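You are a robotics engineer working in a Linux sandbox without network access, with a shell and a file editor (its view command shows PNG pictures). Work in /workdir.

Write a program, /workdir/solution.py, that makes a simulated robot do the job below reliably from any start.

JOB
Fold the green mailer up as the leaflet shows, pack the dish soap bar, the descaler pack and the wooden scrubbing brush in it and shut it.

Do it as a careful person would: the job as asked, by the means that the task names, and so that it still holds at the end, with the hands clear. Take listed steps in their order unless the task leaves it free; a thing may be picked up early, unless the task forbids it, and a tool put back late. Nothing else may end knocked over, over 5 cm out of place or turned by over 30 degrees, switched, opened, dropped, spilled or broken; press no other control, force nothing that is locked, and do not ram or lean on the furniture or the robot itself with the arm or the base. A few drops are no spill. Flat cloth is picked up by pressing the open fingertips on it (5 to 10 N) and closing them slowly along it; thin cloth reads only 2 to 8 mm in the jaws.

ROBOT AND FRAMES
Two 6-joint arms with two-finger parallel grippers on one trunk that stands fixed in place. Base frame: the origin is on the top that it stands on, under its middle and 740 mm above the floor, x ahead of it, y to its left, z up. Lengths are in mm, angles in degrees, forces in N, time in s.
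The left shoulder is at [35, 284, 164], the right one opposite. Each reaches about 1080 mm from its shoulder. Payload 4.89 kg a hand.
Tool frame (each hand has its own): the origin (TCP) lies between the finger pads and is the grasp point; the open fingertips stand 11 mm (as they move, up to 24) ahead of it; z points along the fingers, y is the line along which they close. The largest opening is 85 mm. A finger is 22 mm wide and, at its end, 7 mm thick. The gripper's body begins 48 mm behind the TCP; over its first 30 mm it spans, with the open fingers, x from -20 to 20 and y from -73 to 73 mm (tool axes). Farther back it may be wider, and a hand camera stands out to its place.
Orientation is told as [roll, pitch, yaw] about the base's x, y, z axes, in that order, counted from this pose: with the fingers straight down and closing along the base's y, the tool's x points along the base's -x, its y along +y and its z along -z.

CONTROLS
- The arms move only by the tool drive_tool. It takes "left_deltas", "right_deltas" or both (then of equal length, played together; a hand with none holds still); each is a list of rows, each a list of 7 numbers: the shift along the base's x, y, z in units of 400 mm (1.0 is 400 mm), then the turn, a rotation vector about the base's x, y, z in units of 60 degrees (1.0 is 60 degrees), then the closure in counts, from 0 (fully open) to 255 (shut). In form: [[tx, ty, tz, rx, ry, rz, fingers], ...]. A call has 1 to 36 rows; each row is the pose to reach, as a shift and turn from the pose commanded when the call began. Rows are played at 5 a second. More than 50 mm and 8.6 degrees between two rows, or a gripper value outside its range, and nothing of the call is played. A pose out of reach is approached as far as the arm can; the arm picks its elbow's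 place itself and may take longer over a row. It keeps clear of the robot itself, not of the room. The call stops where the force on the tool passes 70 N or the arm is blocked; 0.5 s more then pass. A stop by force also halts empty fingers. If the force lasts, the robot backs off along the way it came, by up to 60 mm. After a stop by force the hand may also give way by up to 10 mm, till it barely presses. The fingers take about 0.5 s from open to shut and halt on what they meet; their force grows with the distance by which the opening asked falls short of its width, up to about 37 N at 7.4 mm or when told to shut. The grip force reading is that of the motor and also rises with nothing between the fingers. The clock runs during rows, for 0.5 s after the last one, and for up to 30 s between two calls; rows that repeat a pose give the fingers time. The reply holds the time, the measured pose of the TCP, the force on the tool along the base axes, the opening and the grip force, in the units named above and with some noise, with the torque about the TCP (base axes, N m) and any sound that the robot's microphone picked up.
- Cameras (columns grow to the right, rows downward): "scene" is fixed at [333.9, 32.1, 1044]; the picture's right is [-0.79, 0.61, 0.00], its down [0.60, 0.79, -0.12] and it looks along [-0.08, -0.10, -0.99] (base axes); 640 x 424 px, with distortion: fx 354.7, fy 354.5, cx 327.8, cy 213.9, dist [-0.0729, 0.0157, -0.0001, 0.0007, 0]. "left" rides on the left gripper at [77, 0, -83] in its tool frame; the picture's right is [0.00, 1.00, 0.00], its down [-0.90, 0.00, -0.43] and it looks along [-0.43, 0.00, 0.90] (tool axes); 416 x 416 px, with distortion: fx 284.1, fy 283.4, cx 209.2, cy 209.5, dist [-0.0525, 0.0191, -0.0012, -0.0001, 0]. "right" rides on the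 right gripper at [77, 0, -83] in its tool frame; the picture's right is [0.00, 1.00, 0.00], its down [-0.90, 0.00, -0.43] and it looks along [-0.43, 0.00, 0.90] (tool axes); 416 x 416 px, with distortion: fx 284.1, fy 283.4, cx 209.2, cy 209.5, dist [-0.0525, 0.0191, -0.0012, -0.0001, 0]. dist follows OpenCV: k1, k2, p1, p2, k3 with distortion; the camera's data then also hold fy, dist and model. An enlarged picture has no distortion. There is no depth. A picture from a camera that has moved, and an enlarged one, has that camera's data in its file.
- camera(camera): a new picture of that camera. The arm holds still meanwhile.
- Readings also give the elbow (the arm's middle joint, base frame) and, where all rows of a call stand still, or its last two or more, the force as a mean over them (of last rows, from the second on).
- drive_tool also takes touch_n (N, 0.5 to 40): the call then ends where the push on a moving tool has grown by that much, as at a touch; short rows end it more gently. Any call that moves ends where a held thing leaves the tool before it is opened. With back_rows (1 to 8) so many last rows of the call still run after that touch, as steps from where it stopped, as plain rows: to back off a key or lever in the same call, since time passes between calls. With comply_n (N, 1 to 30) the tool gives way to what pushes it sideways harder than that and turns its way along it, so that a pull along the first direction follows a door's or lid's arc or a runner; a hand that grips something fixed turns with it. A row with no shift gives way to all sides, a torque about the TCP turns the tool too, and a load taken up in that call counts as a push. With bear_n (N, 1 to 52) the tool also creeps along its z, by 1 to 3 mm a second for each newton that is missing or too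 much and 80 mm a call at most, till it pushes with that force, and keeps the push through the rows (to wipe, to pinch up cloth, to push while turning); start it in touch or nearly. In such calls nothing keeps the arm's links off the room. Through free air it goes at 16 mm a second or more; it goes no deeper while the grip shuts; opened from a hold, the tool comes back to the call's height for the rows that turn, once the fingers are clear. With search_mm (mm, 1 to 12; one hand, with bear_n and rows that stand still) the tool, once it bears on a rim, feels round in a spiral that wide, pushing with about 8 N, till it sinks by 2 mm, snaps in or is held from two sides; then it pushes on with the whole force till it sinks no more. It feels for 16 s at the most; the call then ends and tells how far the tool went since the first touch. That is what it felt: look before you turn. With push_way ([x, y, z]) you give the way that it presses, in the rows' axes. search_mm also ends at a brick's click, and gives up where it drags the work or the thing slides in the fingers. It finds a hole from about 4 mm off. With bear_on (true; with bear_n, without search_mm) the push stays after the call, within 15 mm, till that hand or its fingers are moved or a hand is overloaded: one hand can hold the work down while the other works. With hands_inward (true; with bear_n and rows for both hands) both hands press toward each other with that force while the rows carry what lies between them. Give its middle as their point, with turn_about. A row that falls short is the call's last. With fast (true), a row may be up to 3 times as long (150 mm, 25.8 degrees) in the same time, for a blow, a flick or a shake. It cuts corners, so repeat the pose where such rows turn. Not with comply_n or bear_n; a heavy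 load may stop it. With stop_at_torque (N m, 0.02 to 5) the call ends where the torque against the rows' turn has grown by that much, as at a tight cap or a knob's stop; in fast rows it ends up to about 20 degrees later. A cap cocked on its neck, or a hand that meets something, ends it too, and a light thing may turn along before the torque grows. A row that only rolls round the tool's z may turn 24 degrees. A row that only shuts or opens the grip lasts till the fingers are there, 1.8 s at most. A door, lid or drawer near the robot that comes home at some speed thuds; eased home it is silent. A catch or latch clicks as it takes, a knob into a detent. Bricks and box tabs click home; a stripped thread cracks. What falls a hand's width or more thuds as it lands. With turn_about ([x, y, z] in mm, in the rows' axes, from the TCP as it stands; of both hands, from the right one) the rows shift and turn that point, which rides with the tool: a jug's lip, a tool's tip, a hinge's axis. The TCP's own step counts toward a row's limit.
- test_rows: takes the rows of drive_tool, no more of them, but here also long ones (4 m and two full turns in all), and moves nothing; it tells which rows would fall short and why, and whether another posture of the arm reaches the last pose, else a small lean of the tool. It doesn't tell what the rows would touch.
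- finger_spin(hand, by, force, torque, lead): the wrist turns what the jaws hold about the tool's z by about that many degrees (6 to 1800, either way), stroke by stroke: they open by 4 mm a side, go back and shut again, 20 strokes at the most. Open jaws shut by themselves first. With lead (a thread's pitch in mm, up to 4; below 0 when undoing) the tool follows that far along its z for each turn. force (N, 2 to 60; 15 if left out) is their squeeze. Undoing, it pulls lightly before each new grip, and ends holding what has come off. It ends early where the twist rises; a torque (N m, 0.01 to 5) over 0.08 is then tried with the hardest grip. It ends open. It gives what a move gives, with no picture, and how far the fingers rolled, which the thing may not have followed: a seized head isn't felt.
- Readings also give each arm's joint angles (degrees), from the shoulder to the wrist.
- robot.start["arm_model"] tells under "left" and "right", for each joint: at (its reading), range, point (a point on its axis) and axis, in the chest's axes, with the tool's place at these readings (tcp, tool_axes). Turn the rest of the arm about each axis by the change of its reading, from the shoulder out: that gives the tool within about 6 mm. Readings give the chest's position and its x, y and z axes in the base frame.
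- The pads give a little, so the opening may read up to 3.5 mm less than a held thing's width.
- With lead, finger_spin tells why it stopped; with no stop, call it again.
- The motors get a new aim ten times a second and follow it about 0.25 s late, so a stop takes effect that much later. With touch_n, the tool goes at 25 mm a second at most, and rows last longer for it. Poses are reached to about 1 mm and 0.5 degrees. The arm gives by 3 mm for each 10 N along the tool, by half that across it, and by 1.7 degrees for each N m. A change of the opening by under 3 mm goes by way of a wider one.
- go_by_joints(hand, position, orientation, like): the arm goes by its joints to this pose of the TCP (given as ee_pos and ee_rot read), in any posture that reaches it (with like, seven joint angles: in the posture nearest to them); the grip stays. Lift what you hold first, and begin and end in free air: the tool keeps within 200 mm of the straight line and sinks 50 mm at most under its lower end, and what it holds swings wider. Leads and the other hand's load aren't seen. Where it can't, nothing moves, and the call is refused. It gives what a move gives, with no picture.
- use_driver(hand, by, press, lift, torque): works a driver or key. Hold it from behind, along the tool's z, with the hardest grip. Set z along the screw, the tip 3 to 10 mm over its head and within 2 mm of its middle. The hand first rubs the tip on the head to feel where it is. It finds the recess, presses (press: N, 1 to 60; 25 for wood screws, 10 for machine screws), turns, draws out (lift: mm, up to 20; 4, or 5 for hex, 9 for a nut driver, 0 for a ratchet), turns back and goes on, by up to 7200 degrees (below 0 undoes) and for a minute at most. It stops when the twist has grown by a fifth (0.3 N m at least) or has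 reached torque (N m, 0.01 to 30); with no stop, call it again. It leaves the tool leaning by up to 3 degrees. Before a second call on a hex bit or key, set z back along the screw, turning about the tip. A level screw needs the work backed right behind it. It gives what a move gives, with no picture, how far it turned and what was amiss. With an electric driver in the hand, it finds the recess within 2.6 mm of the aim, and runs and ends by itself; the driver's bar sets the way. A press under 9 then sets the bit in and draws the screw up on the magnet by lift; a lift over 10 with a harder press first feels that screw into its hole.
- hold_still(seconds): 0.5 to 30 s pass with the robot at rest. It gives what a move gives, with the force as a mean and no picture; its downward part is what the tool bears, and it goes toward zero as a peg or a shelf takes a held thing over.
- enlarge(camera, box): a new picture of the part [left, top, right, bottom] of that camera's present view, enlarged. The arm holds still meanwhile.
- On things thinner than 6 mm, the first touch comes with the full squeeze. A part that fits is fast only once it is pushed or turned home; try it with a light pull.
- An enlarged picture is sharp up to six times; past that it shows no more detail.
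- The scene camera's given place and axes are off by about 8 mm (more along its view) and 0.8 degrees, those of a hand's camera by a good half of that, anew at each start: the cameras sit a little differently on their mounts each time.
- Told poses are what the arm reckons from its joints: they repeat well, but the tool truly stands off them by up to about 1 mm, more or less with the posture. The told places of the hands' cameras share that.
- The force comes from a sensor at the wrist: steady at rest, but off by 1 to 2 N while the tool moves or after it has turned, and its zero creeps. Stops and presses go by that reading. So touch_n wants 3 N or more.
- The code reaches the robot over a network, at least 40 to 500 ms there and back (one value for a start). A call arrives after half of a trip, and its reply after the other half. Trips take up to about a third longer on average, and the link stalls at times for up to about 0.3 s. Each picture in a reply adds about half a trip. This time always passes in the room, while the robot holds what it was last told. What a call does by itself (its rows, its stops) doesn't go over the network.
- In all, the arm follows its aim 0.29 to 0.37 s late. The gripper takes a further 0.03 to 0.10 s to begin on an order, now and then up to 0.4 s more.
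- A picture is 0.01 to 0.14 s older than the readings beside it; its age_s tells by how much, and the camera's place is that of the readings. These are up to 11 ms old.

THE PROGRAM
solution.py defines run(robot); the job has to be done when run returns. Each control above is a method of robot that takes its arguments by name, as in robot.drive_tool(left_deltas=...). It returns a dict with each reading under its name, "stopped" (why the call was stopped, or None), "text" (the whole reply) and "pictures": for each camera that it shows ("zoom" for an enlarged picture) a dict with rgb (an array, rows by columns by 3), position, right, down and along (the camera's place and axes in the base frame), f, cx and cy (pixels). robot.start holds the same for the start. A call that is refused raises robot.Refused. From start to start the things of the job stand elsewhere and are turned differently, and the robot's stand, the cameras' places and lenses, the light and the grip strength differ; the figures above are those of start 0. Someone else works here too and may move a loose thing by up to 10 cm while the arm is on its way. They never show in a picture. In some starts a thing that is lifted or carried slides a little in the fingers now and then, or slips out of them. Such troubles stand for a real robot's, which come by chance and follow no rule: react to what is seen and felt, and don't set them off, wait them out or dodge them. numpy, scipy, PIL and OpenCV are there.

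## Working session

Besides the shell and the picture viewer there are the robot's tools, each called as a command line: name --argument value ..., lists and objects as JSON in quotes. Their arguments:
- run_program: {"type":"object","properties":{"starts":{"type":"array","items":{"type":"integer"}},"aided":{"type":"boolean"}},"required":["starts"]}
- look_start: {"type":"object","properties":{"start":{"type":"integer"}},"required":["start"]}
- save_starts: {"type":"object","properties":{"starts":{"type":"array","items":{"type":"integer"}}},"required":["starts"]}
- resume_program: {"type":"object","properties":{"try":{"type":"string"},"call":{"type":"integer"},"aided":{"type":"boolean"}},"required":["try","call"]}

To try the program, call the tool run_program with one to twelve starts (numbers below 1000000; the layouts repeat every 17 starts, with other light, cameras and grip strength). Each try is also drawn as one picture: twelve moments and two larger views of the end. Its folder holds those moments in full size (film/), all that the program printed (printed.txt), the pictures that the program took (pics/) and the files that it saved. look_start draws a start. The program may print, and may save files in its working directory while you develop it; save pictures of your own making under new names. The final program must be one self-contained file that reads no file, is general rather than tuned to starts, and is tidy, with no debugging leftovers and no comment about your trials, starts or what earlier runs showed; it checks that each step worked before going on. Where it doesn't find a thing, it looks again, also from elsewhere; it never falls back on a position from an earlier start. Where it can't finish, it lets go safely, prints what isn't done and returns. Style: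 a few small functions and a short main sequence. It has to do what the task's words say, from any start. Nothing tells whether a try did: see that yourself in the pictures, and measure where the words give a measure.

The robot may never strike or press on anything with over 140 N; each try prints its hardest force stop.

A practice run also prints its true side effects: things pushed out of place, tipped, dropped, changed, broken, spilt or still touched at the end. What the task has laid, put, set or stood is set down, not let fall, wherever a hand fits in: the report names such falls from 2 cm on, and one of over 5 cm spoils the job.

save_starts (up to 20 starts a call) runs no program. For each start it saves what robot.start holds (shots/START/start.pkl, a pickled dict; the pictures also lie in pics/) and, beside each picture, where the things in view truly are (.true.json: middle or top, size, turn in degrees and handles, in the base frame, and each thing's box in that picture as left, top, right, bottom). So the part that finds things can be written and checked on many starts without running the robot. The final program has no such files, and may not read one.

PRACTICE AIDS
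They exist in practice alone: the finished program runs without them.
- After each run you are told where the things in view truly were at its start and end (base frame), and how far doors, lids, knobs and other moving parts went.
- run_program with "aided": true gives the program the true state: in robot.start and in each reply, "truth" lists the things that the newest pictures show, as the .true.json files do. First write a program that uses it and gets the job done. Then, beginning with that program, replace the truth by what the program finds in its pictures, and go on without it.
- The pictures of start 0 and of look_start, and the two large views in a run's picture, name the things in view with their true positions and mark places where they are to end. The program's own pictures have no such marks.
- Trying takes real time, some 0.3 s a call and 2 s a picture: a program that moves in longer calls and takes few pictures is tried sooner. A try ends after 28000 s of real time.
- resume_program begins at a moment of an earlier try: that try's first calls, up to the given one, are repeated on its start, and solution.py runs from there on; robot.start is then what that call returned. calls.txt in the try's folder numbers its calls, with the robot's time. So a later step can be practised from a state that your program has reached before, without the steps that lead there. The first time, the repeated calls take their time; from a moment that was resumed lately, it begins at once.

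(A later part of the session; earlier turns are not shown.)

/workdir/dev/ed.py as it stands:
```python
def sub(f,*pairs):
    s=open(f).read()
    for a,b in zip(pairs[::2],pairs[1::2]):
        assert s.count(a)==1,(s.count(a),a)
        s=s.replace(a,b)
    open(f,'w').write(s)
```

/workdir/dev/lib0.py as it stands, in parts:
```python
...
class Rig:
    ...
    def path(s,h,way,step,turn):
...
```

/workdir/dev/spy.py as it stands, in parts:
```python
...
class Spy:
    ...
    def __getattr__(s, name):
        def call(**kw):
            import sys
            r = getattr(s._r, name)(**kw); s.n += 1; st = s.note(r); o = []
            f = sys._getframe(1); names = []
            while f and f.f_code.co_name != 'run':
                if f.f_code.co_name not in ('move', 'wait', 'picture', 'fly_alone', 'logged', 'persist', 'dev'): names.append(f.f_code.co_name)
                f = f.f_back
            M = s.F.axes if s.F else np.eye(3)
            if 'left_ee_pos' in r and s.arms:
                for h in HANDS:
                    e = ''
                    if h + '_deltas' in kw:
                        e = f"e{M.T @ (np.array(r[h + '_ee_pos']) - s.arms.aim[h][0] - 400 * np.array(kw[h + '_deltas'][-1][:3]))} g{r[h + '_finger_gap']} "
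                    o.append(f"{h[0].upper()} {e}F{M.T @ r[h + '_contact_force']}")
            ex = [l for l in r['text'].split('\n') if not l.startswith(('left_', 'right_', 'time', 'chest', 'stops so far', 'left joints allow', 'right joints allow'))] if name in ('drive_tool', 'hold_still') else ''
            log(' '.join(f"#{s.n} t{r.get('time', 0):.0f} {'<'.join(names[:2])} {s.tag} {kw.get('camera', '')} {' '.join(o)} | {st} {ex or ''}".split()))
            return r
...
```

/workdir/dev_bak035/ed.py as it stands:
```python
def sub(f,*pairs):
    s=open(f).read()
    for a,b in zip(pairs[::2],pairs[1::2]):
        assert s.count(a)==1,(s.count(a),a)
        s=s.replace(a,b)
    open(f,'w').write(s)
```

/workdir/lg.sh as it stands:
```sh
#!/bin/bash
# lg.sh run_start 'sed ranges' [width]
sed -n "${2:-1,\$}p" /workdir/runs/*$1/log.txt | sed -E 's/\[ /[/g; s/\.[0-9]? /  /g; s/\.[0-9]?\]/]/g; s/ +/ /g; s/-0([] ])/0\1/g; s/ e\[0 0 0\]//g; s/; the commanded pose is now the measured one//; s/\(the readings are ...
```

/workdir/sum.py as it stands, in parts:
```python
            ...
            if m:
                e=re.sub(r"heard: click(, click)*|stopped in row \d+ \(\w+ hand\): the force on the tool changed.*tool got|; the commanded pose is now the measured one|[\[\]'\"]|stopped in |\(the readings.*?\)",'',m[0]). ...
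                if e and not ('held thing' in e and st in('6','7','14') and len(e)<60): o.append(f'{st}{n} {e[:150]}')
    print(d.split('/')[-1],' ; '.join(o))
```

```bash
cd /workdir; python sum.py 042_; cp -r dev dev_bak042; ./lg.sh 042_start5114 '/== 11/,/== 12/' 230; ./lg.sh 042_start30011 '/== 6/,/== 8/' 170 | grep -B14 -A3 FAIL
```

```text
042_start1702 0#2 head pan, tilt: -2.1, 64.2 ; 0#4 head pan, tilt: -2.1, 64.2 ; 0#6 head pan, tilt: -2.1, 64.2 ; 1#8 head pan, tilt: -2.1, 64.2 ; 1#9 head pan, tilt: -2.1, 64.2 ; 1#10 head pan, tilt: -2.1, 64.2 ; 1#11 head pan, tilt: -2.1, 64.2 ; 1#12 head pan, tilt: -2.1, 64.2 ; 1#13 head pan, tilt: -2.1, 64.2 ; 1#14 head pan, tilt: -2.1, 64.2 ; 1#15 head pan, tilt: -2.1, 64.2 ; 1#16 head pan, tilt: -2.1, 64.2 ; 1#17 head pan, tilt: -2.1, 64.2 ; 1#18 head pan, tilt: -2.1, 64.2 ; 1#19 head pan, tilt: -2.1, 64.2 ; 2#21 head pan, tilt: -2.1, 64.2 ; 2#22 head pan, tilt: -2.1, 64.2 ; 2#23 head pan, tilt: -2.1, 64.2 ; 2#24 head pan, tilt: -2.1, 64.2 ; 2#25 head pan, tilt: -2.1, 64.2 ; 2#26 head pan, tilt: -2.1, 64.2 ; 2#27 head pan, tilt: -2.1, 64.2 ; 2#28 head pan, tilt: -2.1, 64.2 ; 2#29 head pan, tilt: -2.1, 64.2 ; 2#30 head pan, tilt: -2.1, 64.2 ; 3#31 head pan, tilt: -2.1, 64.2 ; 3#32 head pan, tilt: -2.1, 64.2 ; 3#33 head pan, tilt: -2.1, 64.2 ; 3#34 head pan, tilt: -2.1, 64.2 ; 3#35 head pan, tilt: -2.1, 64.2 ; 3#36 head pan, tilt: -2.1, 64.2 ; 3#37 head pan, tilt: -2.1, 64.2 ; 3#38 head pan, tilt: -2.1, 64.2 ; 3#39 head pan, tilt: -2.1, 64.2 ; 3#40 head pan, tilt: -2.1, 64.2 ; 4#41 head pan, tilt: -2.1, 64.2 ; 4#42 head pan, tilt: -2.1, 64.2 ; 4#43 head pan, tilt: -2.1, 64.2 ; 4#44 head pan, tilt: -2.1, 64.2 ; 4#46 head pan, tilt: -2.1, 64.2 ; 4#47 head pan, tilt: -2.1, 64.2 ; 4#48 head pan, tilt: -2.1, 64.2 ; 4#49 head pan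, tilt: -2.1, 64.2 ; 4#50 head pan, tilt: -2.1, 64.2 ; 4#51 head pan, tilt: -2.1, 64.2 ; 4#52 head pan, tilt: -2.1, 64.2 ; 4#53 head pan, tilt: -2.1, 64.2 ; 4#54 head pan, tilt: -2.1, 64.2 ; 5#56 head pan, tilt: -2.1, 64.2 ; 5#57 head pan, tilt: -2.1, 64.2 ; 5#58 head pan, tilt: -2.1, 64.2 ; 5#59 head pan, tilt: -2.1, 64.2 ; 5#61 head pan, tilt: -2.1, 64.2 ; 5#62 head pan, tilt: -2.1, 64.2 ; 5#63 head pan, tilt: -2.1, 64.2 ; 5#64 head pan, tilt: -2.1, 64.2 ; 5#65 head pan, tilt: -2.1, 64.2 ; 5#66 head pan, tilt: -2.1, 64.2 ; 5#67 head pan, tilt: -2.1, 64.2 ; 5#68 head pan, tilt: -2.1, 64.2 ; 5#69 head pan, tilt: -2.1, 64.2 ; 6#71 head pan, tilt: -2.1, 64.2 ; 6#72 head pan, tilt: -2.1, 64.2 ; 6#73 head pan, tilt: -2.1, 64.2 ; 6#74 head pan, tilt: -2.1, 64.2 ; 6#76 head pan, tilt: -2.1, 64.2 ; 6#77 head pan, tilt: -2.1, 64.2 ; 6#78 head pan, tilt: -2.1, 64.2 ; 6#79 head pan, tilt: -2.1, 64.2 ; 6#80 head pan, tilt: -2.1, 64.2 ; 6#81 head pan, tilt: -2.1, 64.2 ; 6#82 head pan, tilt: -2.1, 64.2 ; 6#83 head pan, tilt: -2.1, 64.2 ; 6#84 head pan, tilt: -2.1, 64.2 ; 6#85 head pan, tilt: -2.1, 64.2 ; 6#86 head pan, tilt: -2.1, 64.2 ; 6#87 head pan, tilt: -2.1, 64.2 ; 6#88 head pan, tilt: -2.1, 64.2 ; 6#89 head pan, tilt: -2.1, 64.2 ; 6#90 head pan, tilt: -2.1, 64.2 ; 6#91 head pan, tilt: -2.1, 64.2 ; 6#92 head pan, tilt: -2.1, 64.2 ; 6#93 head pan, tilt: -2.1, 64.2 ; 6#94 head pan, tilt: -2.1, 64.2, row 2 (left hand): the held thing left the tool ; 6#95 head pan, tilt: -2.1, 64.2 ; 6#96 head pan, tilt: -2.1, 64.2 ; 6#97 head pan, tilt: -2.1, 64.2, row 4 (left hand): the held thing left the tool ; 6#98 head pan, tilt: -2.1, 64.2 ; 6#99 head pan, tilt: -2.1, 64.2 ; 6#100 head pan, tilt: -2.1, 64.2 ; 6#101 head pan, tilt: -2.1, 64.2 ; 6#102 head pan, tilt: -2.1, 64.2 ; 6#103 head pan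, tilt: -2.1, 64.2 ; 6#104 head pan, tilt: -2.1, 64.2 ; 6#105 head pan, tilt: -2.1, 64.2 ; 6#106 head pan, tilt: -2.1, 64.2 ; 6#107 head pan, tilt: -2.1, 64.2 ; 7#109 head pan, tilt: -2.1, 64.2 ; 7#110 head pan, tilt: -2.1, 64.2 ; 7#111 head pan, tilt: -2.1, 64.2 ; 7#112 head pan, tilt: -2.1, 64.2 ; 7#113 head pan, tilt: -2.1, 64.2 ; 7#114 head pan, tilt: -2.1, 64.2 ; 7#115 head pan, tilt: -2.1, 64.2 ; 7#116 head pan, tilt: -2.1, 64.2 ; 7#117 head pan, tilt: -2.1, 64.2 ; 7#118 head pan, tilt: -2.1, 64.2 ; 7#119 head pan, tilt: -2.1, 64.2 ; 7#120 head pan, tilt: -2.1, 64.2 ; 7#121 head pan, tilt: -2.1, 64.2 ; 7#122 head pan, tilt: -2.1, 64.2 ; 7#123 head pan, tilt: -2.1, 64.2 ; 7#124 head pan, tilt: -2.1, 64.2 ; 7#125 head pan, tilt: -2.1, 64.2 ; 7#126 head pan, tilt: -2.1, 64.2 ; 7#127 head pan, tilt: -2.1, 64.2 ; 7#128 head pan, tilt: -2.1, 64.2 ; 7#129 head pan, tilt: -2.1, 64.2 ; 7#130 head pan, tilt: -2.1, 64.2 ; 7#131 head pan, tilt: -2.1, 64.2 ; 7#132 head pan, tilt: -2.1, 64.2 ; 7#133 head pan, tilt: -2.1, 64.2 ; 7#134 head pan, tilt: -2.1, 64.2 ; 7#135 head pan, tilt: -2.1, 64.2 ; 7#136 head pan, tilt: -2.1, 64.2 ; 7#137 head pan, tilt: -2.1, 64.2 ; 8#139 head pan, tilt: -2.1, 64.2 ; 8#140 head pan, tilt: -2.1, 64.2 ; 8#141 head pan, tilt: -2.1, 64.2 ; 8#142 head pan, tilt: -2.1, 64.2 ; 8#143 head pan, tilt: -2.1, 64.2 ; 8#144 head pan, tilt: -2.1, 64.2 ; 8#145 head pan, tilt: -2.1, 64.2 ; 8#146 head pan, tilt: -2.1, 64.2 ; 8#147 head pan, tilt: -2.1, 64.2 ; 8#148 head pan, tilt: -2.1, 64.2 ; 9#150 head pan, tilt: -2.1, 64.2 ; 9#151 head pan, tilt: -2.1, 64.2 ; 9#152 head pan, tilt: -2.1, 64.2 ; 9#153 head pan, tilt: -2.1, 64.2 ; 9#154 head pan, tilt: -2.1, 64.2 ; 9#155 head pan, tilt: -2.1, 64.2 ; 9#156 head pan, tilt: -2.1, 64.2 ; 9#157 head pan, tilt: -2.1, 64.2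 ; 9#158 head pan, tilt: -2.1, 64.2 ; 9#159 head pan, tilt: -2.1, 64.2 ; 9#160 head pan, tilt: -2.1, 64.2 ; 10#162 head pan, tilt: -2.1, 64.2 ; 10#164 head pan, tilt: -2.1, 64.2 ; 10#166 head pan, tilt: -2.1, 64.2 ; 10#167 head pan, tilt: -2.1, 64.2 ; 10#168 head pan, tilt: -2.1, 64.2 ; 10#169 head pan, tilt: -2.1, 64.2 ; 10#170 head pan, tilt: -2.1, 64.2 ; 10#171 head pan, tilt: -2.1, 64.2 ; 10#172 head pan, tilt: -2.1, 64.2 ; 10#173 head pan, tilt: -2.1, 64.2 ; 10#174 head pan, tilt: -2.1, 64.2 ; 10#175 head pan, tilt: -2.1, 64.2 ; 10#176 head pan, tilt: -2.1, 64.2 ; 10#177 head pan, tilt: -2.1, 64.2 ; 10#178 head pan, tilt: -2.1, 64.2 ; 11#180 head pan, tilt: -2.1, 64.2 ; 11#182 head pan, tilt: -2.1, 64.2 ; 11#184 head pan, tilt: -2.1, 64.2 ; 11#185 head pan, tilt: -2.1, 64.2 ; 11#186 head pan, tilt: -2.1, 64.2 ; 11#187 head pan, tilt: -2.1, 64.2 ; 11#188 head pan, tilt: -2.1, 64.2 ; 11#189 head pan, tilt: -2.1, 64.2 ; 11#190 head pan, tilt: -2.1, 64.2 ; 11#191 head pan, tilt: -2.1, 64.2 ; 11#192 head pan, tilt: -2.1, 64.2 ; 11#193 head pan, tilt: -2.1, 64.2 ; 11#194 head pan, tilt: -2.1, 64.2 ; 11#195 head pan, tilt: -2.1, 64.2 ; 11#196 head pan, tilt: -2.1, 64.2 ; 12#198 head pan, tilt: -2.1, 64.2 ; 12#200 head pan, tilt: -2.1, 64.2 ; 12#202 head pan, tilt: -2.1, 64.2 ; 12#203 head pan, tilt: -2.1, 64.2 ; 12#204 head pan, tilt: -2.1, 64.2 ; 12#205 head pan, tilt: -2.1, 64.2 ; 12#206 head pan, tilt: -2.1, 64.2 ; 12#207 head pan, tilt: -2.1, 64.2 ; 12#208 head pan, tilt: -2.1, 64.2 ; 12#209 head pan, tilt: -2.1, 64.2 ; 12#210 head pan, tilt: -2.1, 64.2 ; 12#211 head pan, tilt: -2.1, 64.2 ; 12#212 head pan, tilt: -2.1, 64.2 ; 12#213 head pan, tilt: -2.1, 64.2 ; 13#215 head pan, tilt: -2.1, 64.2 ; 13#216 head pan, tilt: -2.1, 64.2 ; 13#217 head pan, tilt: -2.1, 64.2 ; 13#218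 head pan, tilt: -2.1, 64.2 ; 13#219 head pan, tilt: -2.1, 64.2 ; 13#220 head pan, tilt: -2.1, 64.2 ; 13#221 head pan, tilt: -2.1, 64.2 ; 13#222 head pan, tilt: -2.1, 64.2 ; 13#223 head pan, tilt: -2.1, 64.2 ; 13#224 head pan, tilt: -2.1, 64.2 ; 13#225 head pan, tilt: -2.1, 64.2 ; 14#226 head pan, tilt: -2.1, 64.2 ; 14#227 head pan, tilt: -2.1, 64.2 ; 14#228 head pan, tilt: -2.1, 64.2 ; 14#229 head pan, tilt: -2.1, 64.2 ; 14#230 head pan, tilt: -2.1, 64.2 ; 14#231 head pan, tilt: -2.1, 64.2 ; 14#232 head pan, tilt: -2.1, 64.2 ; 14#233 head pan, tilt: -2.1, 64.2 ; 14#234 head pan, tilt: -2.1, 64.2 ; 14#235 head pan, tilt: -2.1, 64.2 ; 14#236 head pan, tilt: -2.1, 64.2 ; 14#237 head pan, tilt: -2.1, 64.2 ; 14#238 head pan, tilt: -2.1, 64.2 ; 14#239 head pan, tilt: -2.1, 64.2 ; 14#240 head pan, tilt: -2.1, 64.2 ; 14#241 head pan, tilt: -2.1, 64.2, row 2 (right hand): the held thing left the tool ; 14#242 head pan, tilt: -2.1, 64.2 ; 14#243 head pan, tilt: -2.1, 64.2 ; 14#244 head pan, tilt: -2.1, 64.2 ; 14#245 head pan, tilt: -2.1, 64.2 ; 14#246 head pan, tilt: -2.1, 64.2 ; 14#247 head pan, tilt: -2.1, 64.2 ; 14#248 head pan, tilt: -2.1, 64.2 ; 14#249 head pan, tilt: -2.1, 64.2 ; 14#250 head pan, tilt: -2.1, 64.2 ; 14#251 head pan, tilt: -2.1, 64.2 ; 14#252 head pan, tilt: -2.1, 64.2 ; 14#254 head pan, tilt: -2.1, 64.2 ; 14#255 head pan, tilt: -2.1, 64.2 ; 14#256 head pan, tilt: -2.1, 64.2 ; END [57 5 12] [-60 6 12] [-3 5 13] 91.1 88.5 89.0 89.0
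042_start2229 6#105 heard: thud ; 6#106 see mailer [-1.5, 3.6, -0.8] ; END [52 10 12] [-55 6 12] [-2 5 13] 91.0 88.6 89.0 89.0
042_start5114 6#104 heard: thud ; 6#105 see mailer [-0.9, 3.5, 0.8] ; 6#107 see mailer [-0.1, 3.2, 0.4] ; 7#137 see mailer [-0.3, 3.8, 0.3] ; 10#177 see bar [2.8, 1.9, 8.2] ; 11#186 row 19 (left hand): the held thing left the tool ; 11#188 FAIL Trying again: the descaler pack slipped out. ; 11#195 see pack [-7.5, 0.2, 10.6] ; 11#203 row 3 (left hand): the held thing left the tool ; 11#205 FAIL Trying again: the descaler pack slipped out. ; 11#219 FAIL Trying again: the descaler pack was not gripped. ; 11#226 see pack [5.1, -2.1, 3.1] ; 11#241 see pack [1.7, -0.2, -5.1] ; END [58 6 12] [-57 7 12] [ 0 5 13] 90.9 88.7 88.9 89.0
042_start13612 6#104 heard: thud ; 7#112 the right forearm leant on something, up to 23 N ; 7#136 the right forearm leant on something, up to 8 N ; 7#138 see mailer [-0.9, 4.2, -1.1] ; END [56 5 12] [-56 0 12] [-1 3 13] 91.1 88.5 89.1 89.1
042_start30001 6#105 heard: thud ; 6#106 see mailer [-3.9, 2.6, 0.6] ; 7#113 the right forearm leant on something, up to 37 N, hardest press of base, trunk or arm so far: 36 N ; 7#114 hardest press of base, trunk or arm so far: 36 N ; 7#115 hardest press of base, trunk or arm so far: 36 N ; 7#116 hardest press of base, trunk or arm so far: 36 N ; 7#117 hardest press of base, trunk or arm so far: 36 N ; 7#118 hardest press of base, trunk or arm so far: 36 N ; 7#119 hardest press of base, trunk or arm so far: 36 N ; 7#120 hardest press of base, trunk or arm so far: 36 N ; 7#121 hardest press of base, trunk or arm so far: 36 N ; 7#122 hardest press of base, trunk or arm so far: 36 N ; 7#123 hardest press of base, trunk or arm so far: 36 N ; 7#124 hardest press of base, trunk or arm so far: 36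 N ; 7#125 hardest press of base, trunk or arm so far: 36 N ; 7#126 hardest press of base, trunk or arm so far: 36 N ; 7#127 hardest press of base, trunk or arm so far: 36 N, row 2 (left hand): the held thing left the tool ; 7#128 hardest press of base, trunk or arm so far: 36 N ; 7#129 hardest press of base, trunk or arm so far: 36 N ; 7#130 hardest press of base, trunk or arm so far: 36 N ; 7#131 hardest press of base, trunk or arm so far: 36 N ; 7#132 hardest press of base, trunk or arm so far: 36 N ; 7#133 hardest press of base, trunk or arm so far: 36 N ; 7#134 hardest press of base, trunk or arm so far: 36 N ; 7#135 hardest press of base, trunk or arm so far: 36 N ; 7#136 hardest press of base, trunk or arm so far: 36 N ; 7#137 the right forearm leant on something, up to 14 N, hardest press of base, trunk or arm so far: 36 N ; 7#138 hardest press of base, trunk or arm so far: 36 N ; 7#139 see mailer [-1.3, 3.7, 0.3] ; 8#140 hardest press of base, trunk or arm so far: 36 N ; 8#141 hardest press of base, trunk or arm so far: 36 N ; 8#142 hardest press of base, trunk or arm so far: 36 N ; 8#143 hardest press of base, trunk or arm so far: 36 N ; 8#144 hardest press of base, trunk or arm so far: 36 N ; 8#145 hardest press of base, trunk or arm so far: 36 N ; 8#146 hardest press of base, trunk or arm so far: 36 N ; 8#147 hardest press of base, trunk or arm so far: 36 N ; 8#148 hardest press of base, trunk or arm so far: 36 N ; 8#149 hardest press of base, trunk or arm so far: 36 N ; 9#151 hardest press of base, trunk or arm so far: 36 N ; 9#152 hardest press of base, trunk or arm so far: 36 N ; 9#153 hardest press of base, trunk or arm so far: 36 N ; 9#154 hardest press of base, trunk or arm so far: 36 N ; 9#155 hardest press of base, trunk or arm so far: 36 N ; 9#156 hardest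 press of base, trunk or arm so far: 36 N ; 9#157 hardest press of base, trunk or arm so far: 36 N ; 9#158 hardest press of base, trunk or arm so far: 36 N ; 9#159 hardest press of base, trunk or arm so far: 36 N ; 9#160 hardest press of base, trunk or arm so far: 36 N ; 9#161 hardest press of base, trunk or arm so far: 36 N ; 10#163 hardest press of base, trunk or arm so far: 36 N ; 10#165 hardest press of base, trunk or arm so far: 36 N ; 10#167 hardest press of base, trunk or arm so far: 36 N ; 10#168 hardest press of base, trunk or arm so far: 36 N ; 10#169 hardest press of base, trunk or arm so far: 36 N ; 10#170 hardest press of base, trunk or arm so far: 36 N ; 10#171 hardest press of base, trunk or arm so far: 36 N ; 10#172 hardest press of base, trunk or arm so far: 36 N ; 10#173 hardest press of base, trunk or arm so far: 36 N ; 10#174 hardest press of base, trunk or arm so far: 36 N ; 10#175 hardest press of base, trunk or arm so far: 36 N ; 10#176 hardest press of base, trunk or arm so far: 36 N ; 10#177 hardest press of base, trunk or arm so far: 36 N ; 10#178 hardest press of base, trunk or arm so far: 36 N ; 10#179 hardest press of base, trunk or arm so far: 36 N ; 11#181 hardest press of base, trunk or arm so far: 36 N ; 11#183 hardest press of base, trunk or arm so far: 36 N ; 11#185 hardest press of base, trunk or arm so far: 36 N ; 11#186 hardest press of base, trunk or arm so far: 36 N ; 11#187 hardest press of base, trunk or arm so far: 36 N ; 11#188 hardest press of base, trunk or arm so far: 36 N ; 11#189 hardest press of base, trunk or arm so far: 36 N ; 11#190 hardest press of base, trunk or arm so far: 36 N ; 11#191 hardest press of base, trunk or arm so far: 36 N ; 11#192 hardest press of base, trunk or arm so far: 36 N ; 11#193 hardest press of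 base, trunk or arm so far: 36 N ; 11#194 hardest press of base, trunk or arm so far: 36 N ; 11#195 hardest press of base, trunk or arm so far: 36 N ; 11#196 hardest press of base, trunk or arm so far: 36 N ; 11#197 hardest press of base, trunk or arm so far: 36 N ; 12#199 hardest press of base, trunk or arm so far: 36 N ; 12#201 hardest press of base, trunk or arm so far: 36 N ; 12#203 hardest press of base, trunk or arm so far: 36 N ; 12#204 hardest press of base, trunk or arm so far: 36 N ; 12#205 hardest press of base, trunk or arm so far: 36 N ; 12#206 hardest press of base, trunk or arm so far: 36 N ; 12#207 hardest press of base, trunk or arm so far: 36 N ; 12#208 hardest press of base, trunk or arm so far: 36 N ; 12#209 hardest press of base, trunk or arm so far: 36 N, row 2 (left hand): the held thing left the tool ; 12#210 hardest press of base, trunk or arm so far: 36 N ; 12#210 FAIL Trying again: the wooden scrubbing brush slipped out. ; 12#211 hardest press of base, trunk or arm so far: 36 N ; 12#212 hardest press of base, trunk or arm so far: 36 N ; 12#213 hardest press of base, trunk or arm so far: 36 N ; 12#214 hardest press of base, trunk or arm so far: 36 N ; 12#216 hardest press of base, trunk or arm so far: 36 N ; 12#217 see brush [-4.5, -3.2, 0.1] ; 12#218 hardest press of base, trunk or arm so far: 36 N ; 12#220 hardest press of base, trunk or arm so far: 36 N ; 12#221 hardest press of base, trunk or arm so far: 36 N ; 12#222 hardest press of base, trunk or arm so far: 36 N ; 12#223 hardest press of base, trunk or arm so far: 36 N ; 12#224 hardest press of base, trunk or arm so far: 36 N ; 12#225 hardest press of base, trunk or arm so far: 36 N ; 12#226 hardest press of base, trunk or arm so far: 36 N ; 12#227 hardest press of base, trunk or arm so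 far: 36 N ; 12#228 hardest press of base, trunk or arm so far: 36 N ; 12#229 hardest press of base, trunk or arm so far: 36 N ; 12#230 hardest press of base, trunk or arm so far: 36 N ; 13#232 hardest press of base, trunk or arm so far: 36 N ; 13#233 hardest press of base, trunk or arm so far: 36 N ; 13#234 hardest press of base, trunk or arm so far: 36 N ; 13#235 hardest press of base, trunk or arm so far: 36 N ; 13#236 hardest press of base, trunk or arm so far: 36 N ; 13#237 hardest press of base, trunk or arm so far: 36 N ; 13#238 hardest press of base, trunk or arm so far: 36 N ; 13#239 hardest press of base, trunk or arm so far: 36 N ; 13#240 hardest press of base, trunk or arm so far: 36 N ; 13#241 hardest press of base, trunk or arm so far: 36 N ; 13#242 hardest press of base, trunk or arm so far: 36 N ; 14#243 hardest press of base, trunk or arm so far: 36 N ; 14#244 hardest press of base, trunk or arm so far: 36 N ; 14#245 hardest press of base, trunk or arm so far: 36 N ; 14#246 hardest press of base, trunk or arm so far: 36 N ; 14#247 hardest press of base, trunk or arm so far: 36 N ; 14#248 hardest press of base, trunk or arm so far: 36 N ; 14#249 hardest press of base, trunk or arm so far: 36 N ; 14#250 hardest press of base, trunk or arm so far: 36 N ; 14#251 hardest press of base, trunk or arm so far: 36 N ; 14#252 hardest press of base, trunk or arm so far: 36 N ; 14#253 hardest press of base, trunk or arm so far: 36 N ; 14#254 hardest press of base, trunk or arm so far: 36 N ; 14#255 hardest press of base, trunk or arm so far: 36 N ; 14#256 hardest press of base, trunk or arm so far: 36 N ; 14#257 hardest press of base, trunk or arm so far: 36 N ; 14#258 hardest press of base, trunk or arm so far: 36 N, row 2 (left hand): the held thing left the tool ;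 14#259 hardest press of base, trunk or arm so far: 36 N ; 14#260 hardest press of base, trunk or arm so far: 36 N ; 14#261 hardest press of base, trunk or arm so far: 36 N ; 14#262 hardest press of base, trunk or arm so far: 36 N ; 14#263 hardest press of base, trunk or arm so far: 36 N ; 14#264 hardest press of base, trunk or arm so far: 36 N ; 14#265 hardest press of base, trunk or arm so far: 36 N ; 14#266 hardest press of base, trunk or arm so far: 36 N ; 14#267 hardest press of base, trunk or arm so far: 36 N ; 14#268 hardest press of base, trunk or arm so far: 36 N ; 14#269 hardest press of base, trunk or arm so far: 36 N ; 14#271 hardest press of base, trunk or arm so far: 36 N ; 14#272 hardest press of base, trunk or arm so far: 36 N ; 14#273 hardest press of base, trunk or arm so far: 36 N ; END [59 1 12] [-56 5 12] [ 0 7 13] 90.9 88.7 89.0 89.0
042_start30003 END [56 5 12] [-56 2 12] [-3 4 13] 91.1 88.5 89.0 89.0
042_start30006 10#175 see bar [-0.5, 0.3, 2.7] ; END [55 0 12] [-61 2 12] [-3 5 13] 91.1 88.5 88.7 89.0
042_start30008 END [57 2 12] [-60 6 12] [-2 3 13] 91.1 88.5 89.0 89.0
042_start30011 6#102 FAIL Trying again: the side wall's tabs did not click home. ; 6#107 see mailer [-5.0, -1.4, 0.2] ; 6#112 see mailer [-4.5, -2.9, -0.4] ; 6#133 heard: thud ; 11#216 row 7 (left hand): the held thing left the tool ; 11#219 FAIL Trying again: the descaler pack slipped out. ; END [57 7 12] [-58 2 12] [-2 6 13] 91.1 88.5 89.0 89.0
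042_start30012 11#196 see pack [1.8, 1.4, -3.1] ; END [52 2 12] [-57 3 12] [-3 3 13] 91.1 88.5 89.0 89.0
== 11 pack the descaler pack @177
#178 fly<view L g85 F[2 2 2] R g50 F[0 0 0] |
#179 view<seen left |
 SEE pack 0,215 [362,5 148,3] 95,1 err [0,3 -2,4] -0,9 
#180 fly<view L e[0 0 1 ] g85 F[3 1 2] R g50 F[0 0 1 ] |
#181 view<seen left |
 SEE pack 0,281 [363,4 147,5] 96,1 err [-0,6 -1,4] 0,1 
#182 fly<pick L g66 F[1 0 1 ] R F[0 0 0] |
#183 lower<pick L e[0 0 10] g66 F[0 0 1] R F[0 0 0] | ["stopped in row 10 (left hand): the force on the tool changed by as much as was asked; the commanded pose now lies on the row's line, as far along as the tool got"]
#184 pick<pack L g66 F[0 0 -1 ] R F[0 0 0] |
#185 pick<pack L g42 F[0 0 0] R F[0 0 0] |
#186 fly<put L e[16 -14 0] g28 F[-1 0 0] R F[0 0 0] | pack[327,109,31],-139,18 brush[288,137,19],-84,0 ['stopped in row 19 (left hand): the held thing left the tool']
#187 fly<put L g28 F[-1 0 0] R g50 F[0 0 0] |
#188 put<pack L g28 F[-1 0 0] R F[0 0 0] |
 FAIL Trying again: the descaler pack slipped out.
#189 let_go L g48 F[-1 0 -1 ] R F[0 0 0] |
#190 let_go L F[0 0 0] R g69 F[0 0 0] |
#191 fly<let_go L g49 F[2 1 0] R g50 F[0 0 0] |
#192 fly<view L g85 F[4 2 1] R g50 F[0 0 0] |
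#193 view<look left |
 SEE mailer 0,133 [229,7 -95,1] 178,0 err [-0,9 -0,3] -0,0 
#194 fly<view L g85 F[1 1 0] R g50 F[0 0 0] |
#195 view<seen left |
 SEE pack 0,129 [332,8 104,2] 51,6 err [-7,5 0,2] 10,6 
#196 fly<view L g85 F[1 1 1] R g50 F[0 0 0] |
#197 view<seen left |
 SEE pack 0,208 [326,6 109,8] 40,7 err [0,8 -0,2] -0,3 
#198 fly<pick L g65 F[0 0 0] R F[0 0 0] |
#199 lower<pick L e[0 0 28] g65 F[0 0 0] R F[0 0 0] | ["stopped in row 5 (left hand): the force on the tool changed by as much as was asked; the commanded pose now lies on the row's line, as far along as the tool got"]
#200 pick<pack L g65 F[0 0 0 ] R F[0 0 0] |
#201 pick<pack L g29 F[0 0 1] R F[0 0 0] | pack[332,107,30],-139,24 brush[285,140,19],-86,0
#202 pick<pack L e[0 0 3] g18 F[-1 0 8] R F[0 0 0] | pack[335,104,28],-140,33
#203 fly<put L e[37 -45 -5 ] g2 F[0 0 0] R F[0 0 0] | pack[336,104,27],-138,32 brush[285,142,19],-86,0 ['stopped in row 3 (left hand): the held thing left the tool']
#204 fly<put L g2 F[0 0 0] R g50 F[0 0 0] |
#205 put<pack L g2 F[0 0 0] R F[0 0 0] |
 FAIL Trying again: the descaler pack slipped out.
#206 let_go L g22 F[0 0 -1] R F[0 0 0] |
#207 let_go L F[0 0 0] R e[0 0 0 ] g69 F[0 0 0] |
#208 fly<let_go L g50 F[3 1 1] R g49 F[0 0 0] |
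#209 fly<view L g85 F[4 2 2] R g49 F[0 0 0] |
#210 view<look left |
 SEE mailer 0,133 [229,8 -95,1] 177,9 err [-0,9 -0,2] -0,1 
#211 fly<view L g85 F[2 1 2] R g49 F[0 0 0] |
#212 view<seen left |
 SEE pack 0,194 [338,3 104,7] 42,3 err [-1,1 -2,1] 0,3 
#213 fly<view L g85 F[2 2 1] R g49 F[0 0 0] |
#214 view<seen left |
 SEE pack 0,152 [336, 105,4] 42,1 err [1,1 -1, ] 0,1 
#215 fly<pick L g65 F[0 0 0] R F[0 0 0] |
#216 lower<pick L e[0 0 26 ] g65 F[0 0 0] R F[0 0 0] | pack[337,103,27],-137,30 ["stopped in row 6 (left hand): the force on the tool changed by as much as was asked; the commanded pose now lies on the row's line, as far along as 
#217 pick<pack L g65 F[0 0 -1 ] R F[0 0 0] |
#218 pick<pack L g28 F[0 0 0] R F[0 0 0] | pack[340,100,26],-137,27
#219 pick<pack L g1 F[0 0 0] R F[0 0 0] | pack[342,97,18],-140,0
 FAIL Trying again: the descaler pack was not gripped.
#220 let_go L g21 F[0 0 -1 ] R F[0 0 0] |
#221 let_go L F[0 0 0] R g69 F[0 0 0] |
#222 fly<let_go L g50 F[3 2 1] R g50 F[0 0 0] |
#223 fly<view L g85 F[4 2 2] R g50 F[0 0 0] |
#224 view<look left |
 SEE mailer 0,133 [229,7 -95,1] 178,1 err [-0,9 -0,3] 0,1 
#225 fly<view L g85 F[2 2 1 ] R g50 F[0 0 0] |
#226 view<seen left |
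 SEE pack 0,191 [340, 102,2] 43,1 err [5,1 -2,1] 3,1 
#227 fly<view L g85 F[2 1 0] R g50 F[0 0 1 ] |
#228 view<seen left |
 SEE pack 0,288 [342, 99,] 40,4 err [1,6 -1,3] 0,4 
#229 fly<pick L g65 F[0 0 0] R F[0 0 0] |
#230 lower<pick L e[0 0 10] g65 F[0 0 1 ] R F[0 0 0] | ["stopped in row 9 (left hand): the force on the tool changed by as much as was asked; the commanded pose now lies on the row's line, as far along as the tool got"]
#231 pick<pack L e[0 0 0 ] g65 F[1 0 0] R F[0 0 0 ] |
#232 pick<pack L e[0 0 0 ] g42 F[0 0 0] R F[0 0 0] | pack[341,99,19],-140,0
#233 fly<put L g42 F[0 0 0] R F[0 0 0] | pack[280,79,62],178,0
#234 put<pack L e[0 0 0 ] g42 F[0 0 0] R F[0 0 0] | pack[-20,5,87],178,0
#235 lower<put L e[0 0 6] g42 F[0 0 0] R F[0 0 0] | pack[-20,4,12],178,0 ["stopped in row 21 (left hand): the force on the tool changed by as much as was asked; the commanded pose now lies on the row's line, as far along as the to
#236 put<pack L g45 F[0 0 0] R F[0 0 0] |
#237 put<pack L g0 F[0 0 0] R F[0 0 0] | pack[-54,5,12],175,0
#238 put<pack L g0 F[0 1 0] R F[0 0 0] |
#239 fly<view L g85 F[4 3 1] R g50 F[0 0 0] |
#240 fly<view L e[0 0 0 ] g85 F[4 3 1] R g50 F[0 0 0] |
#241 view<look left |
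 SEE mailer 0,132 [229,7 -94,7] 178,0 err [-1,3 -0,3] -0,0 
 SEE pack 0,202 [222,6 -150,6] 169,9 err [1,7 -0,2] -5,1 
== 12 pack the wooden scrubbing brush @241
#89 roll_in<side_wall L F[3 5 26] R e[0 0 1] g49 F[-3 -1 -1] | LIW29 LWT90
#90 roll_in<side_wall L F[4 5 27] R e[0 0 1] g46 F[-2 0 -2] | LIW44 LWT94
#91 roll_in<side_wall L F[2 6 2] R e[0 0 2] g40 F[-2 0 -3] | LIW55 LWT96 ['stopped in row 3 (right hand): the held thing left the tool']
#92 roll_in<side_wall L e[-2 -1 10] g2 F[4 5 27] R e[0 0 1] g40 F[-5 -1 -1] |
#93 roll_in<side_wall L F[4 5 27] R e[0 0 3] g35 F[-4 0 4] | LIW62 LWT98
#94 roll_in<side_wall L F[4 5 27] R e[-1 0 3] g18 F[-11 1 6 ] | LBE92 LFE92 LIW101 LWT71
#95 roll_in<side_wall L F[4 5 26] R e[0 0 1] g15 F[-6 0 -3] | LBE90 LIW86 LWT74
#96 roll_in<side_wall L F[5 5 28] R e[-1 0 1] g12 F[-8 0 -2] | LIW94
#97 roll_in<side_wall L F[4 5 27] R e[-1 -1 11] g12 F[-7 6 27 ] |
#98 roll_in<side_wall L F[4 5 26] R e[-1 -2 20] g13 F[-5 10 54] | LFE89 LWT78
#99 roll_in<side_wall L F[4 5 27] R e[0 -4 22] g14 F[0 4 59] |
#100 roll_in<side_wall L F[5 4 29] R e[0 0 1] g0 F[-3 0 -3] | LBE85 LFE83 LIW56 LOW51 LWT59
#101 roll_in<side_wall L F[4 5 26] R e[0 0 14] g0 F[2 9 37] | LIW77 LWT43
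#102 roll_in<side_wall L F[4 5 27] R g0 F[-3 0 -4] | LIW53 LWT54
 FAIL Trying again: the side wall's tabs did not click home.
#103 let_go L g22 F[3 5 0] R F[-3 0 -4] | RBE84
#104 let_go L F[3 5 1 ] R g20 F[-3 0 -4] | BW80
#105 fly<let_go L g50 F[0 0 0 ] R g49 F[0 0 0] |
```

```bash
cd /workdir; python - <<'E'
import sys; sys.path.insert(0,'dev')
from ed import sub
sub('sum.py','r"heard: click(, click)*|','r"head pan, tilt: [-\\d.]+, [-\\d.]+|hardest press of base, trunk or arm so far: \\d+ N|heard: (click|thud)(, click|, thud)*|',"' ; '.join(o))","' ; '.join(o)[:900])")
sub('dev/spy.py',"'stops so far',","'stops so far', 'head pan', 'hardest press',")
E
sed -i -E "s/,? ?'head pan, tilt[^']*'//; s/,? ?'hardest press of[^']*'//; s/ \[\]$//; s/\[, /[/" runs/042_*/log.txt
grep -l leant runs/0[2-4]*/log.txt; grep -h leant runs/03*/log.txt | cut -c1-200 | head;  ./lg.sh 042_start30001 '/^#104/,/^#114/' 200;  ./lg.sh 042_start30001 '/^#136/,/^#139/' 200; ./lg.sh 042_start13612 '/^#104/,/^#113/' 200
```

```text
runs/026_start16/log.txt
runs/035_start6804/log.txt
runs/042_start13612/log.txt
runs/042_start30001/log.txt
#141 t436 side_wall L F[-0.3 0.9 -2.7] R e[-0. 0. -0.3] g30.0 F[ 1.8 -1.6 2.8] | mailer[256,-156,2],123,0 ['the right forearm leant on something, up to 5 N']
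#104 side_wall L g26 F[0 -1 -1] R F[0 3 -1] | mailer[264,-168,11],125,4 RBE82
#105 fly<view L g85 F[0 1 0] R g50 F[0 0 0 ] | mailer[314,-133,2],134,0 ['heard: thud']
#106 view<look left |
 SEE mailer 0,103 [313,1 -128,4] 224,6 err [-3,9 2,6] 0,6 
#107 fly<view L g85 F[1 1 0] R g50 F[0 0 0] |
#108 view<look left |
 SEE mailer 0,111 [314,2 -129, ] 224,7 err [-2,7 3, ] 0,7 
== 7 roll in the far side wall @108
#109 fly<hold_side L g61 F[-1 -2 0] R e[0 0 0 ] g36 F[1 2 -1] |
#110 hold_side<side_wall L F[-1 -2 0] R e[-1 -1 11] g9 F[3 5 30] | mailer[313,-131,3],134,2
#111 raise_side<side_wall L F[-1 -2 0] R e[-2 -1 5] g9 F[0 2 17 ] | mailer[319,-133,31],133,20 ROW5
#112 raise_side<side_wall L g61 F[-2 -2 0] R F[0 1 16 ] |
#113 raise_side<side_wall L g61 F[0 -1 0] R e[-2 -1 9] g9 F[-3 8 24] | mailer[314,-131,5],135,5 RIW7 ROW50 RWT8 ['the right forearm leant on something, up to 37 N']
#114 raise_side<side_wall L g50 F[0 -1 -1 ] R F[-2 6 24] | RBE88 RFE88 RIW4 ROW83 RWT5
#136 roll_in<side_wall L g0 F[-2 0 0] R F[1 -1 26] | mailer[315,-129,3],134,2
#137 side_wall L F[-2 0 -1 ] R g30 F[1 3 -1] | mailer[310,-131,2],136,0 LWT93 ['the right forearm leant on something, up to 14 N']
#138 fly<view L g85 F[1 1 0] R g49 F[0 0 0] |
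#139 view<look left |
#104 fly<view L g83 F[-1 0 -1] R g49 F[0 0 0] | mailer[305,-122,2],135,0 ['heard: thud']
#105 view<look left |
 SEE mailer 0,105 [305,6 -118,9] 225,5 err [-1,8 2,6] 0,5 
#106 fly<view L g83 F[-2 0 -2] R g49 F[0 0 0 ] |
#107 view<look left |
 SEE mailer 0,109 [305,5 -118,9] 225,5 err [-1,8 2,5] 0,5 
== 7 roll in the far side wall @107
#108 fly<hold_side L g60 F[3 -2 4] R g36 F[-3 0 -3 ] |
#109 hold_side<side_wall L F[3 -2 3] R e[0 0 11] g9 F[-1 5 31] | mailer[303,-120,4],135,3
#110 raise_side<side_wall L F[3 -1 4] R e[-1 -1 6] g9 F[-4 -2 14] | mailer[310,-123,32],134,20 ROW6
#111 raise_side<side_wall L g60 F[4 -2 4 ] R F[-4 -2 14] |
#112 raise_side<side_wall L g60 F[5 -2 3] R e[-1 -1 10 ] g9 F[-7 4 22] | mailer[304,-121,6],136,5 RIW8 ROW50 RWT9 ['the right forearm leant on something, up to 23 N']
#113 raise_side<side_wall L g50 F[5 -2 3] R F[-5 3 23] | RBE88 RFE88 RIW4 ROW84 RWT5
```

```bash
cd /workdir; grep -c thud runs/0[34]*/log.txt | grep -v ':0' | tr '\n' ' '; ./lg.sh 042_start30001 '/^#76/,/^#104/' 150 | sed 's/<side_wall//'; for r in 1702 2229 5114 13612 30003 30006 30008 30012; do ./lg.sh 042_start$r '/== 6/,/== 7/' 120 | grep -E '^#[0-9]+ side_wall'; done
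```

```text
runs/042_start13612/log.txt:1 runs/042_start2229/log.txt:1 runs/042_start30001/log.txt:1 runs/042_start30011/log.txt:1 runs/042_start5114/log.txt:1 #76 hold_side L e[0 0 10 ] g3 F[7 3 28] R F[0 3 0] | mailer[255,-161,2],122,0
#77 raise_side L e[0 0 7] g3 F[0 -2 22 ] R F[0 3 0] | mailer[254,-156,33],123,19 ROW19
#78 raise_side L F[0 -1 22] R g60 F[-1 3 0] | LOW4 LWT2
#79 raise_side L e[-1 0 10 ] g3 F[3 -1 25] R g60 F[0 3 -1 ] | mailer[257,-161,3],123,1 LIW8 LOW54 LWT8 ROW2
#80 raise_side L F[2 -1 26] R g50 F[0 3 -1] | LBE89 LFE89 LIW5 LOW88 LWT6
#81 raise_side L F[2 -1 25] R g50 F[-3 5 0] | LIW11 LOW90 LWT15
#82 raise_side L F[2 -1 25] R e[0 0 1] g50 F[-3 3 0] | LWT34
#83 raise_side L F[1 -1 24] R e[0 0 1] g50 F[-2 2 0] | LWT53
#84 raise_side L F[2 -1 25] R e[0 0 1] g50 F[0 3 1] | LWT70
#85 raise_side L F[1 -1 25] R e[0 0 1] g50 F[1 4 1] | LWT89
#86 raise_side L F[1 -2 24] R g58 F[0 3 -1] | LIW2 LOW50 LWT44
#87 raise_side L F[1 -2 25] R g58 F[0 3 0] | mailer[256,-163,2],122,0 LIW6 LOW90 LWT75
#88 roll_in L F[1 -2 26] R e[0 0 1] g54 F[0 3 0] | LIW13 LWT87
#89 roll_in L F[1 -1 25] R e[0 0 1] g50 F[0 3 0] | LIW27 LWT91
#90 roll_in L F[0 -1 25] R e[0 0 1] g46 F[0 4 0] | LIW42 LWT95
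#91 roll_in L F[0 0 1] R e[0 0 1] g40 F[0 3 0 ] | LIW55 ['stopped in row 3 (right hand): the held thing left the tool']
#92 roll_in L e[-1 0 10] g3 F[2 -2 26] R g40 F[0 2 0] |
#93 roll_in L F[0 0 1 ] R e[0 0 1] g35 F[1 3 -1] | LIW73 LWT88 ['stopped in row 2 (right hand): the held thing left the tool']
#94 roll_in L e[-1 -1 10] g2 F[1 -3 26] R g35 F[1 3 -1] |
#95 roll_in L F[2 -3 25] R e[-1 0 1] g19 F[-3 3 0] | LBE92 LFE91 LIW100 LWT72
#96 roll_in L F[0 -1 24] R g14 F[-1 3 -1 ] | LBE90 LIW103
#97 roll_in L F[1 -2 25] R e[-1 0 1 ] g11 F[-4 3 0] |
#98 roll_in L F[0 -2 25] R e[-1 0 8] g11 F[-4 10 22] |
#99 roll_in L F[0 -1 24] R e[-1 -2 11] g12 F[-1 5 32 ] |
#100 roll_in L F[0 -1 25] R e[-2 -2 12 ] g9 F[-1 5 32] | LIW98 LWT82 ['heard: click, click']
#101 roll_in L F[1 0 25 ] R g0 F[0 3 -1] |
#102 roll_in L F[0 0 25] R e[3 -1 7] g0 F[16 5 21] | LIW85 LWT95
#103 roll_in L F[-5 -1 25] R g0 F[0 3 -1] | mailer[256,-166,2],121,1
#104 side_wall L g26 F[0 -1 -1] R F[0 3 -1] | mailer[264,-168,11],125,4 RBE82
#106 side_wall L F[-2 1 -4] R g29 F[-3 0 -3] | mailer[258,169,2],59,0 LBE78
#104 side_wall L F[0 -2 2] R g29 F[-1 -1 -4] | mailer[265,169,11],54,4 LBE82
#103 side_wall L g29 F[-4 0 -2] R F[1 1 0] | mailer[266,-170,12],126,4 RBE81
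#103 side_wall L g29 F[3 0 2] R F[-2 0 -3] | mailer[265,-167,11],126,4 RBE82 ROW2
#105 side_wall L F[-3 -3 5 ] R g29 F[0 -1 3] | mailer[263,169,2],55,0 LBE81 LOW4
#102 side_wall L g30 F[4 0 -6 ] R F[1 -2 -1 ] | mailer[259,-161,2],124,0 RBE84
#106 side_wall L g30 F[-2 6 -8 ] R F[-4 -2 2] | mailer[261,-171,2],123,0 RBE82 ROW4
#107 side_wall L g29 F[-5 0 1] R F[0 4 1] | mailer[267,-168,2],127,0 RBE79 ROW4
```

```bash
cd /workdir; diff <(sed -n '/def roll_in/,/Wings/p' dev_bak035/steps.py) <(sed -n '/def roll_in/,/Wings/p' dev/steps.py); ./lg.sh 035_start2229 '/== 6/,/== 7/' 150 | sed 's/<side_wall//' | grep -B9 -E '^#[0-9]+ side_wall'; ./lg.sh 042_start2229 '/== 6/,/== 7/' 150 | sed 's/<side_wall//' | grep -B9 -E '^#[0-9]+ side_wall'; for r in runs/035_*; do ./lg.sh $(basename $r) '/== 6/,/== 7/' 120 | grep -E '^#[0-9]+ side_wall' | cut -d'|' -f2; done; cat dev/f6.py dev/x1.py
```

```text
2c2
<         """Roll the side flap over the ears, squeeze it and press it down till its tabs click home."""
---
>         """Roll the side flap over the ears, stroke it down while its tabs near their slots, and press them home."""
5c5
<                    (103, 19, 17, -6), (99, 19, 7), (95.5, 19, 0), (99, 14, 7), (112, 17, 36)):
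---
>                    (103, 19, 17, -6), (101, 48, 14, 4), (97.5, 48, 6, 4)):
7,8c7,10
<             if at[2] == 0 and arms.gap(hand) > 1.5 * CARD:
<                 self.creased.add(side)
---
>         for at in ((97.5, 38, 6, 3.5), (98, 24, 6, 0.5), (97, 12, 3, 0)):
>             arms.move({hand: [self.jaws(side, *at)]}, step=0.8)
>         if arms.gap(hand) > 1.7 * CARD:
>             self.creased.add(side)
10,11c12,13
<         arms.move({hand: [self.jaws(side, 112, 85, 36), lifted(top, 19), lifted(top, 6)]}, step=15)
<         arms.move({hand: [lifted(top, -10)] * 3}, step=2)
---
>         arms.move({hand: [self.jaws(side, 112, z, 36) for z in (19, 19, 85)] + [lifted(top, 19), lifted(top, 6)]}, step=15)
>         arms.move({hand: [lifted(top, -14)] * 3}, step=2)
#95 roll_in L e[0 0 -2] g14 F[-2 -2 2] R F[0 -1 -1] | mailer[256,163,6],58,2 LOW2 RBE89 RFE89 RIW90 RWT79 ['stopped in row 5 (left hand): th
#96 roll_in L e[0 0 -1] g14 F[-3 -1 0] R e[-1 -1 10] g3 F[3 -5 23] |
#97 roll_in L g13 F[-3 -3 2] R F[3 -5 23] | RIW94 RWT76
#98 roll_in L e[-1 0 0] g13 F[-9 -2 7 ] R F[0 -4 22] | mailer[256,162,2],58,0 LOW0 RIW98 RWT73
#99 roll_in L e[-1 0 12] g13 F[-3 6 41 ] R F[1 -4 23] |
#100 roll_in L e[-1 -2 12] g12 F[-7 -6 17] R F[1 -3 23] | RIW107 RWT69
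#101 roll_in L g0 F[0 -2 3] R F[0 -2 23] | RIW98 RWT81 ['heard: click, click']
#102 roll_in L e[3 0 8] g0 F[11 2 29] R F[0 -2 23] | RIW86 RWT94
#103 roll_in L e[1 0 0] g0 F[0 -2 2] R F[-1 -2 23] | mailer[255,164,2],59,0
#104 side_wall L F[0 -2 2] R g29 F[-1 -1 -4] | mailer[265,169,11],54,4 LBE82
 mailer[265,-170,2],125,0 RBE81 ROW4
 mailer[255,-161,2],122,0 RBE83 ROW4
 LBE89 LFE89 LOW87
 LBE89 LFE89 LOW86
 LBE89 LFE89 LOW86
 RBE84
 mailer[256,-161,2],122,0 RBE83
 LBE84 LOW4 ['head pan, tilt: [-2.1, 64]']
 LBE83 LOW4
 RBE81 ROW4
 mailer[256,-161,2],123,0 RBE84
 RBE84 ROW4
def run(robot):
    robot = Spy(robot); J = robot.J = Job(robot); A = robot.arms = J.arms
    J.frame = robot.F = Frame((253.8, -160.4), 212.3, 1); side = -1; hand = 'right'; S = 'left'
    def go(pose, n=2, step=10, tag=''):
        A.move({hand: [pose] * n}, step=step); T = robot.T
        a, b, c = (T[f'{S} {k}']['now'] for k in ('outer wall', 'wall top', 'inner wall'))
        tab = np.array([98, 1.5]) + 63 * way(a) + 7 * way(a + b) + 63.5 * way(a + b + c)
        _print(tag, a, b, c, 'tab', tab, 'g', A.gap(hand), 'F', A.force(hand) @ J.frame.axes, 'FW BW', [T.get(k, {}).get('now') for k in ('front wall', 'back wall', S + ' front ear', S + ' back ear')], 'CLICK' * ('click' in A.reading['text']))
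    EXP(J, A, side, go)
def EXP(J, A, side, go):
    A.pose['right'] = J.jaws(side, 110, 21, 35, -12); A.aim['right'] = tool_frame(A.pose['right'])
    for at in ((103, 19, 17, -6), (101, 48, 14, 4), (97.5, 48, 6, 4)): go(J.jaws(side, *at), tag=at)
    for at in ((97.5, 38, 6, 3.5), (98, 24, 6, 0.5), (97, 10, 3, 0)): go(J.jaws(side, *at), 1, 0.8, tag=at)
    go(J.jaws(side, 112, 17, 36))
    top = J.side_pose(side, 93, 0, 66, (0, -7))
    A.move({'right': [J.jaws(side, 112, 85, 36), lifted(top, 19), lifted(top, 6)]}, step=15)
    for z in (-10, 25): go(lifted(top, z), 3, 2 if z < 25 else 10, z)sed: can't read /workdir/runs/*035_start2229/log.txt: No such file or directory
```

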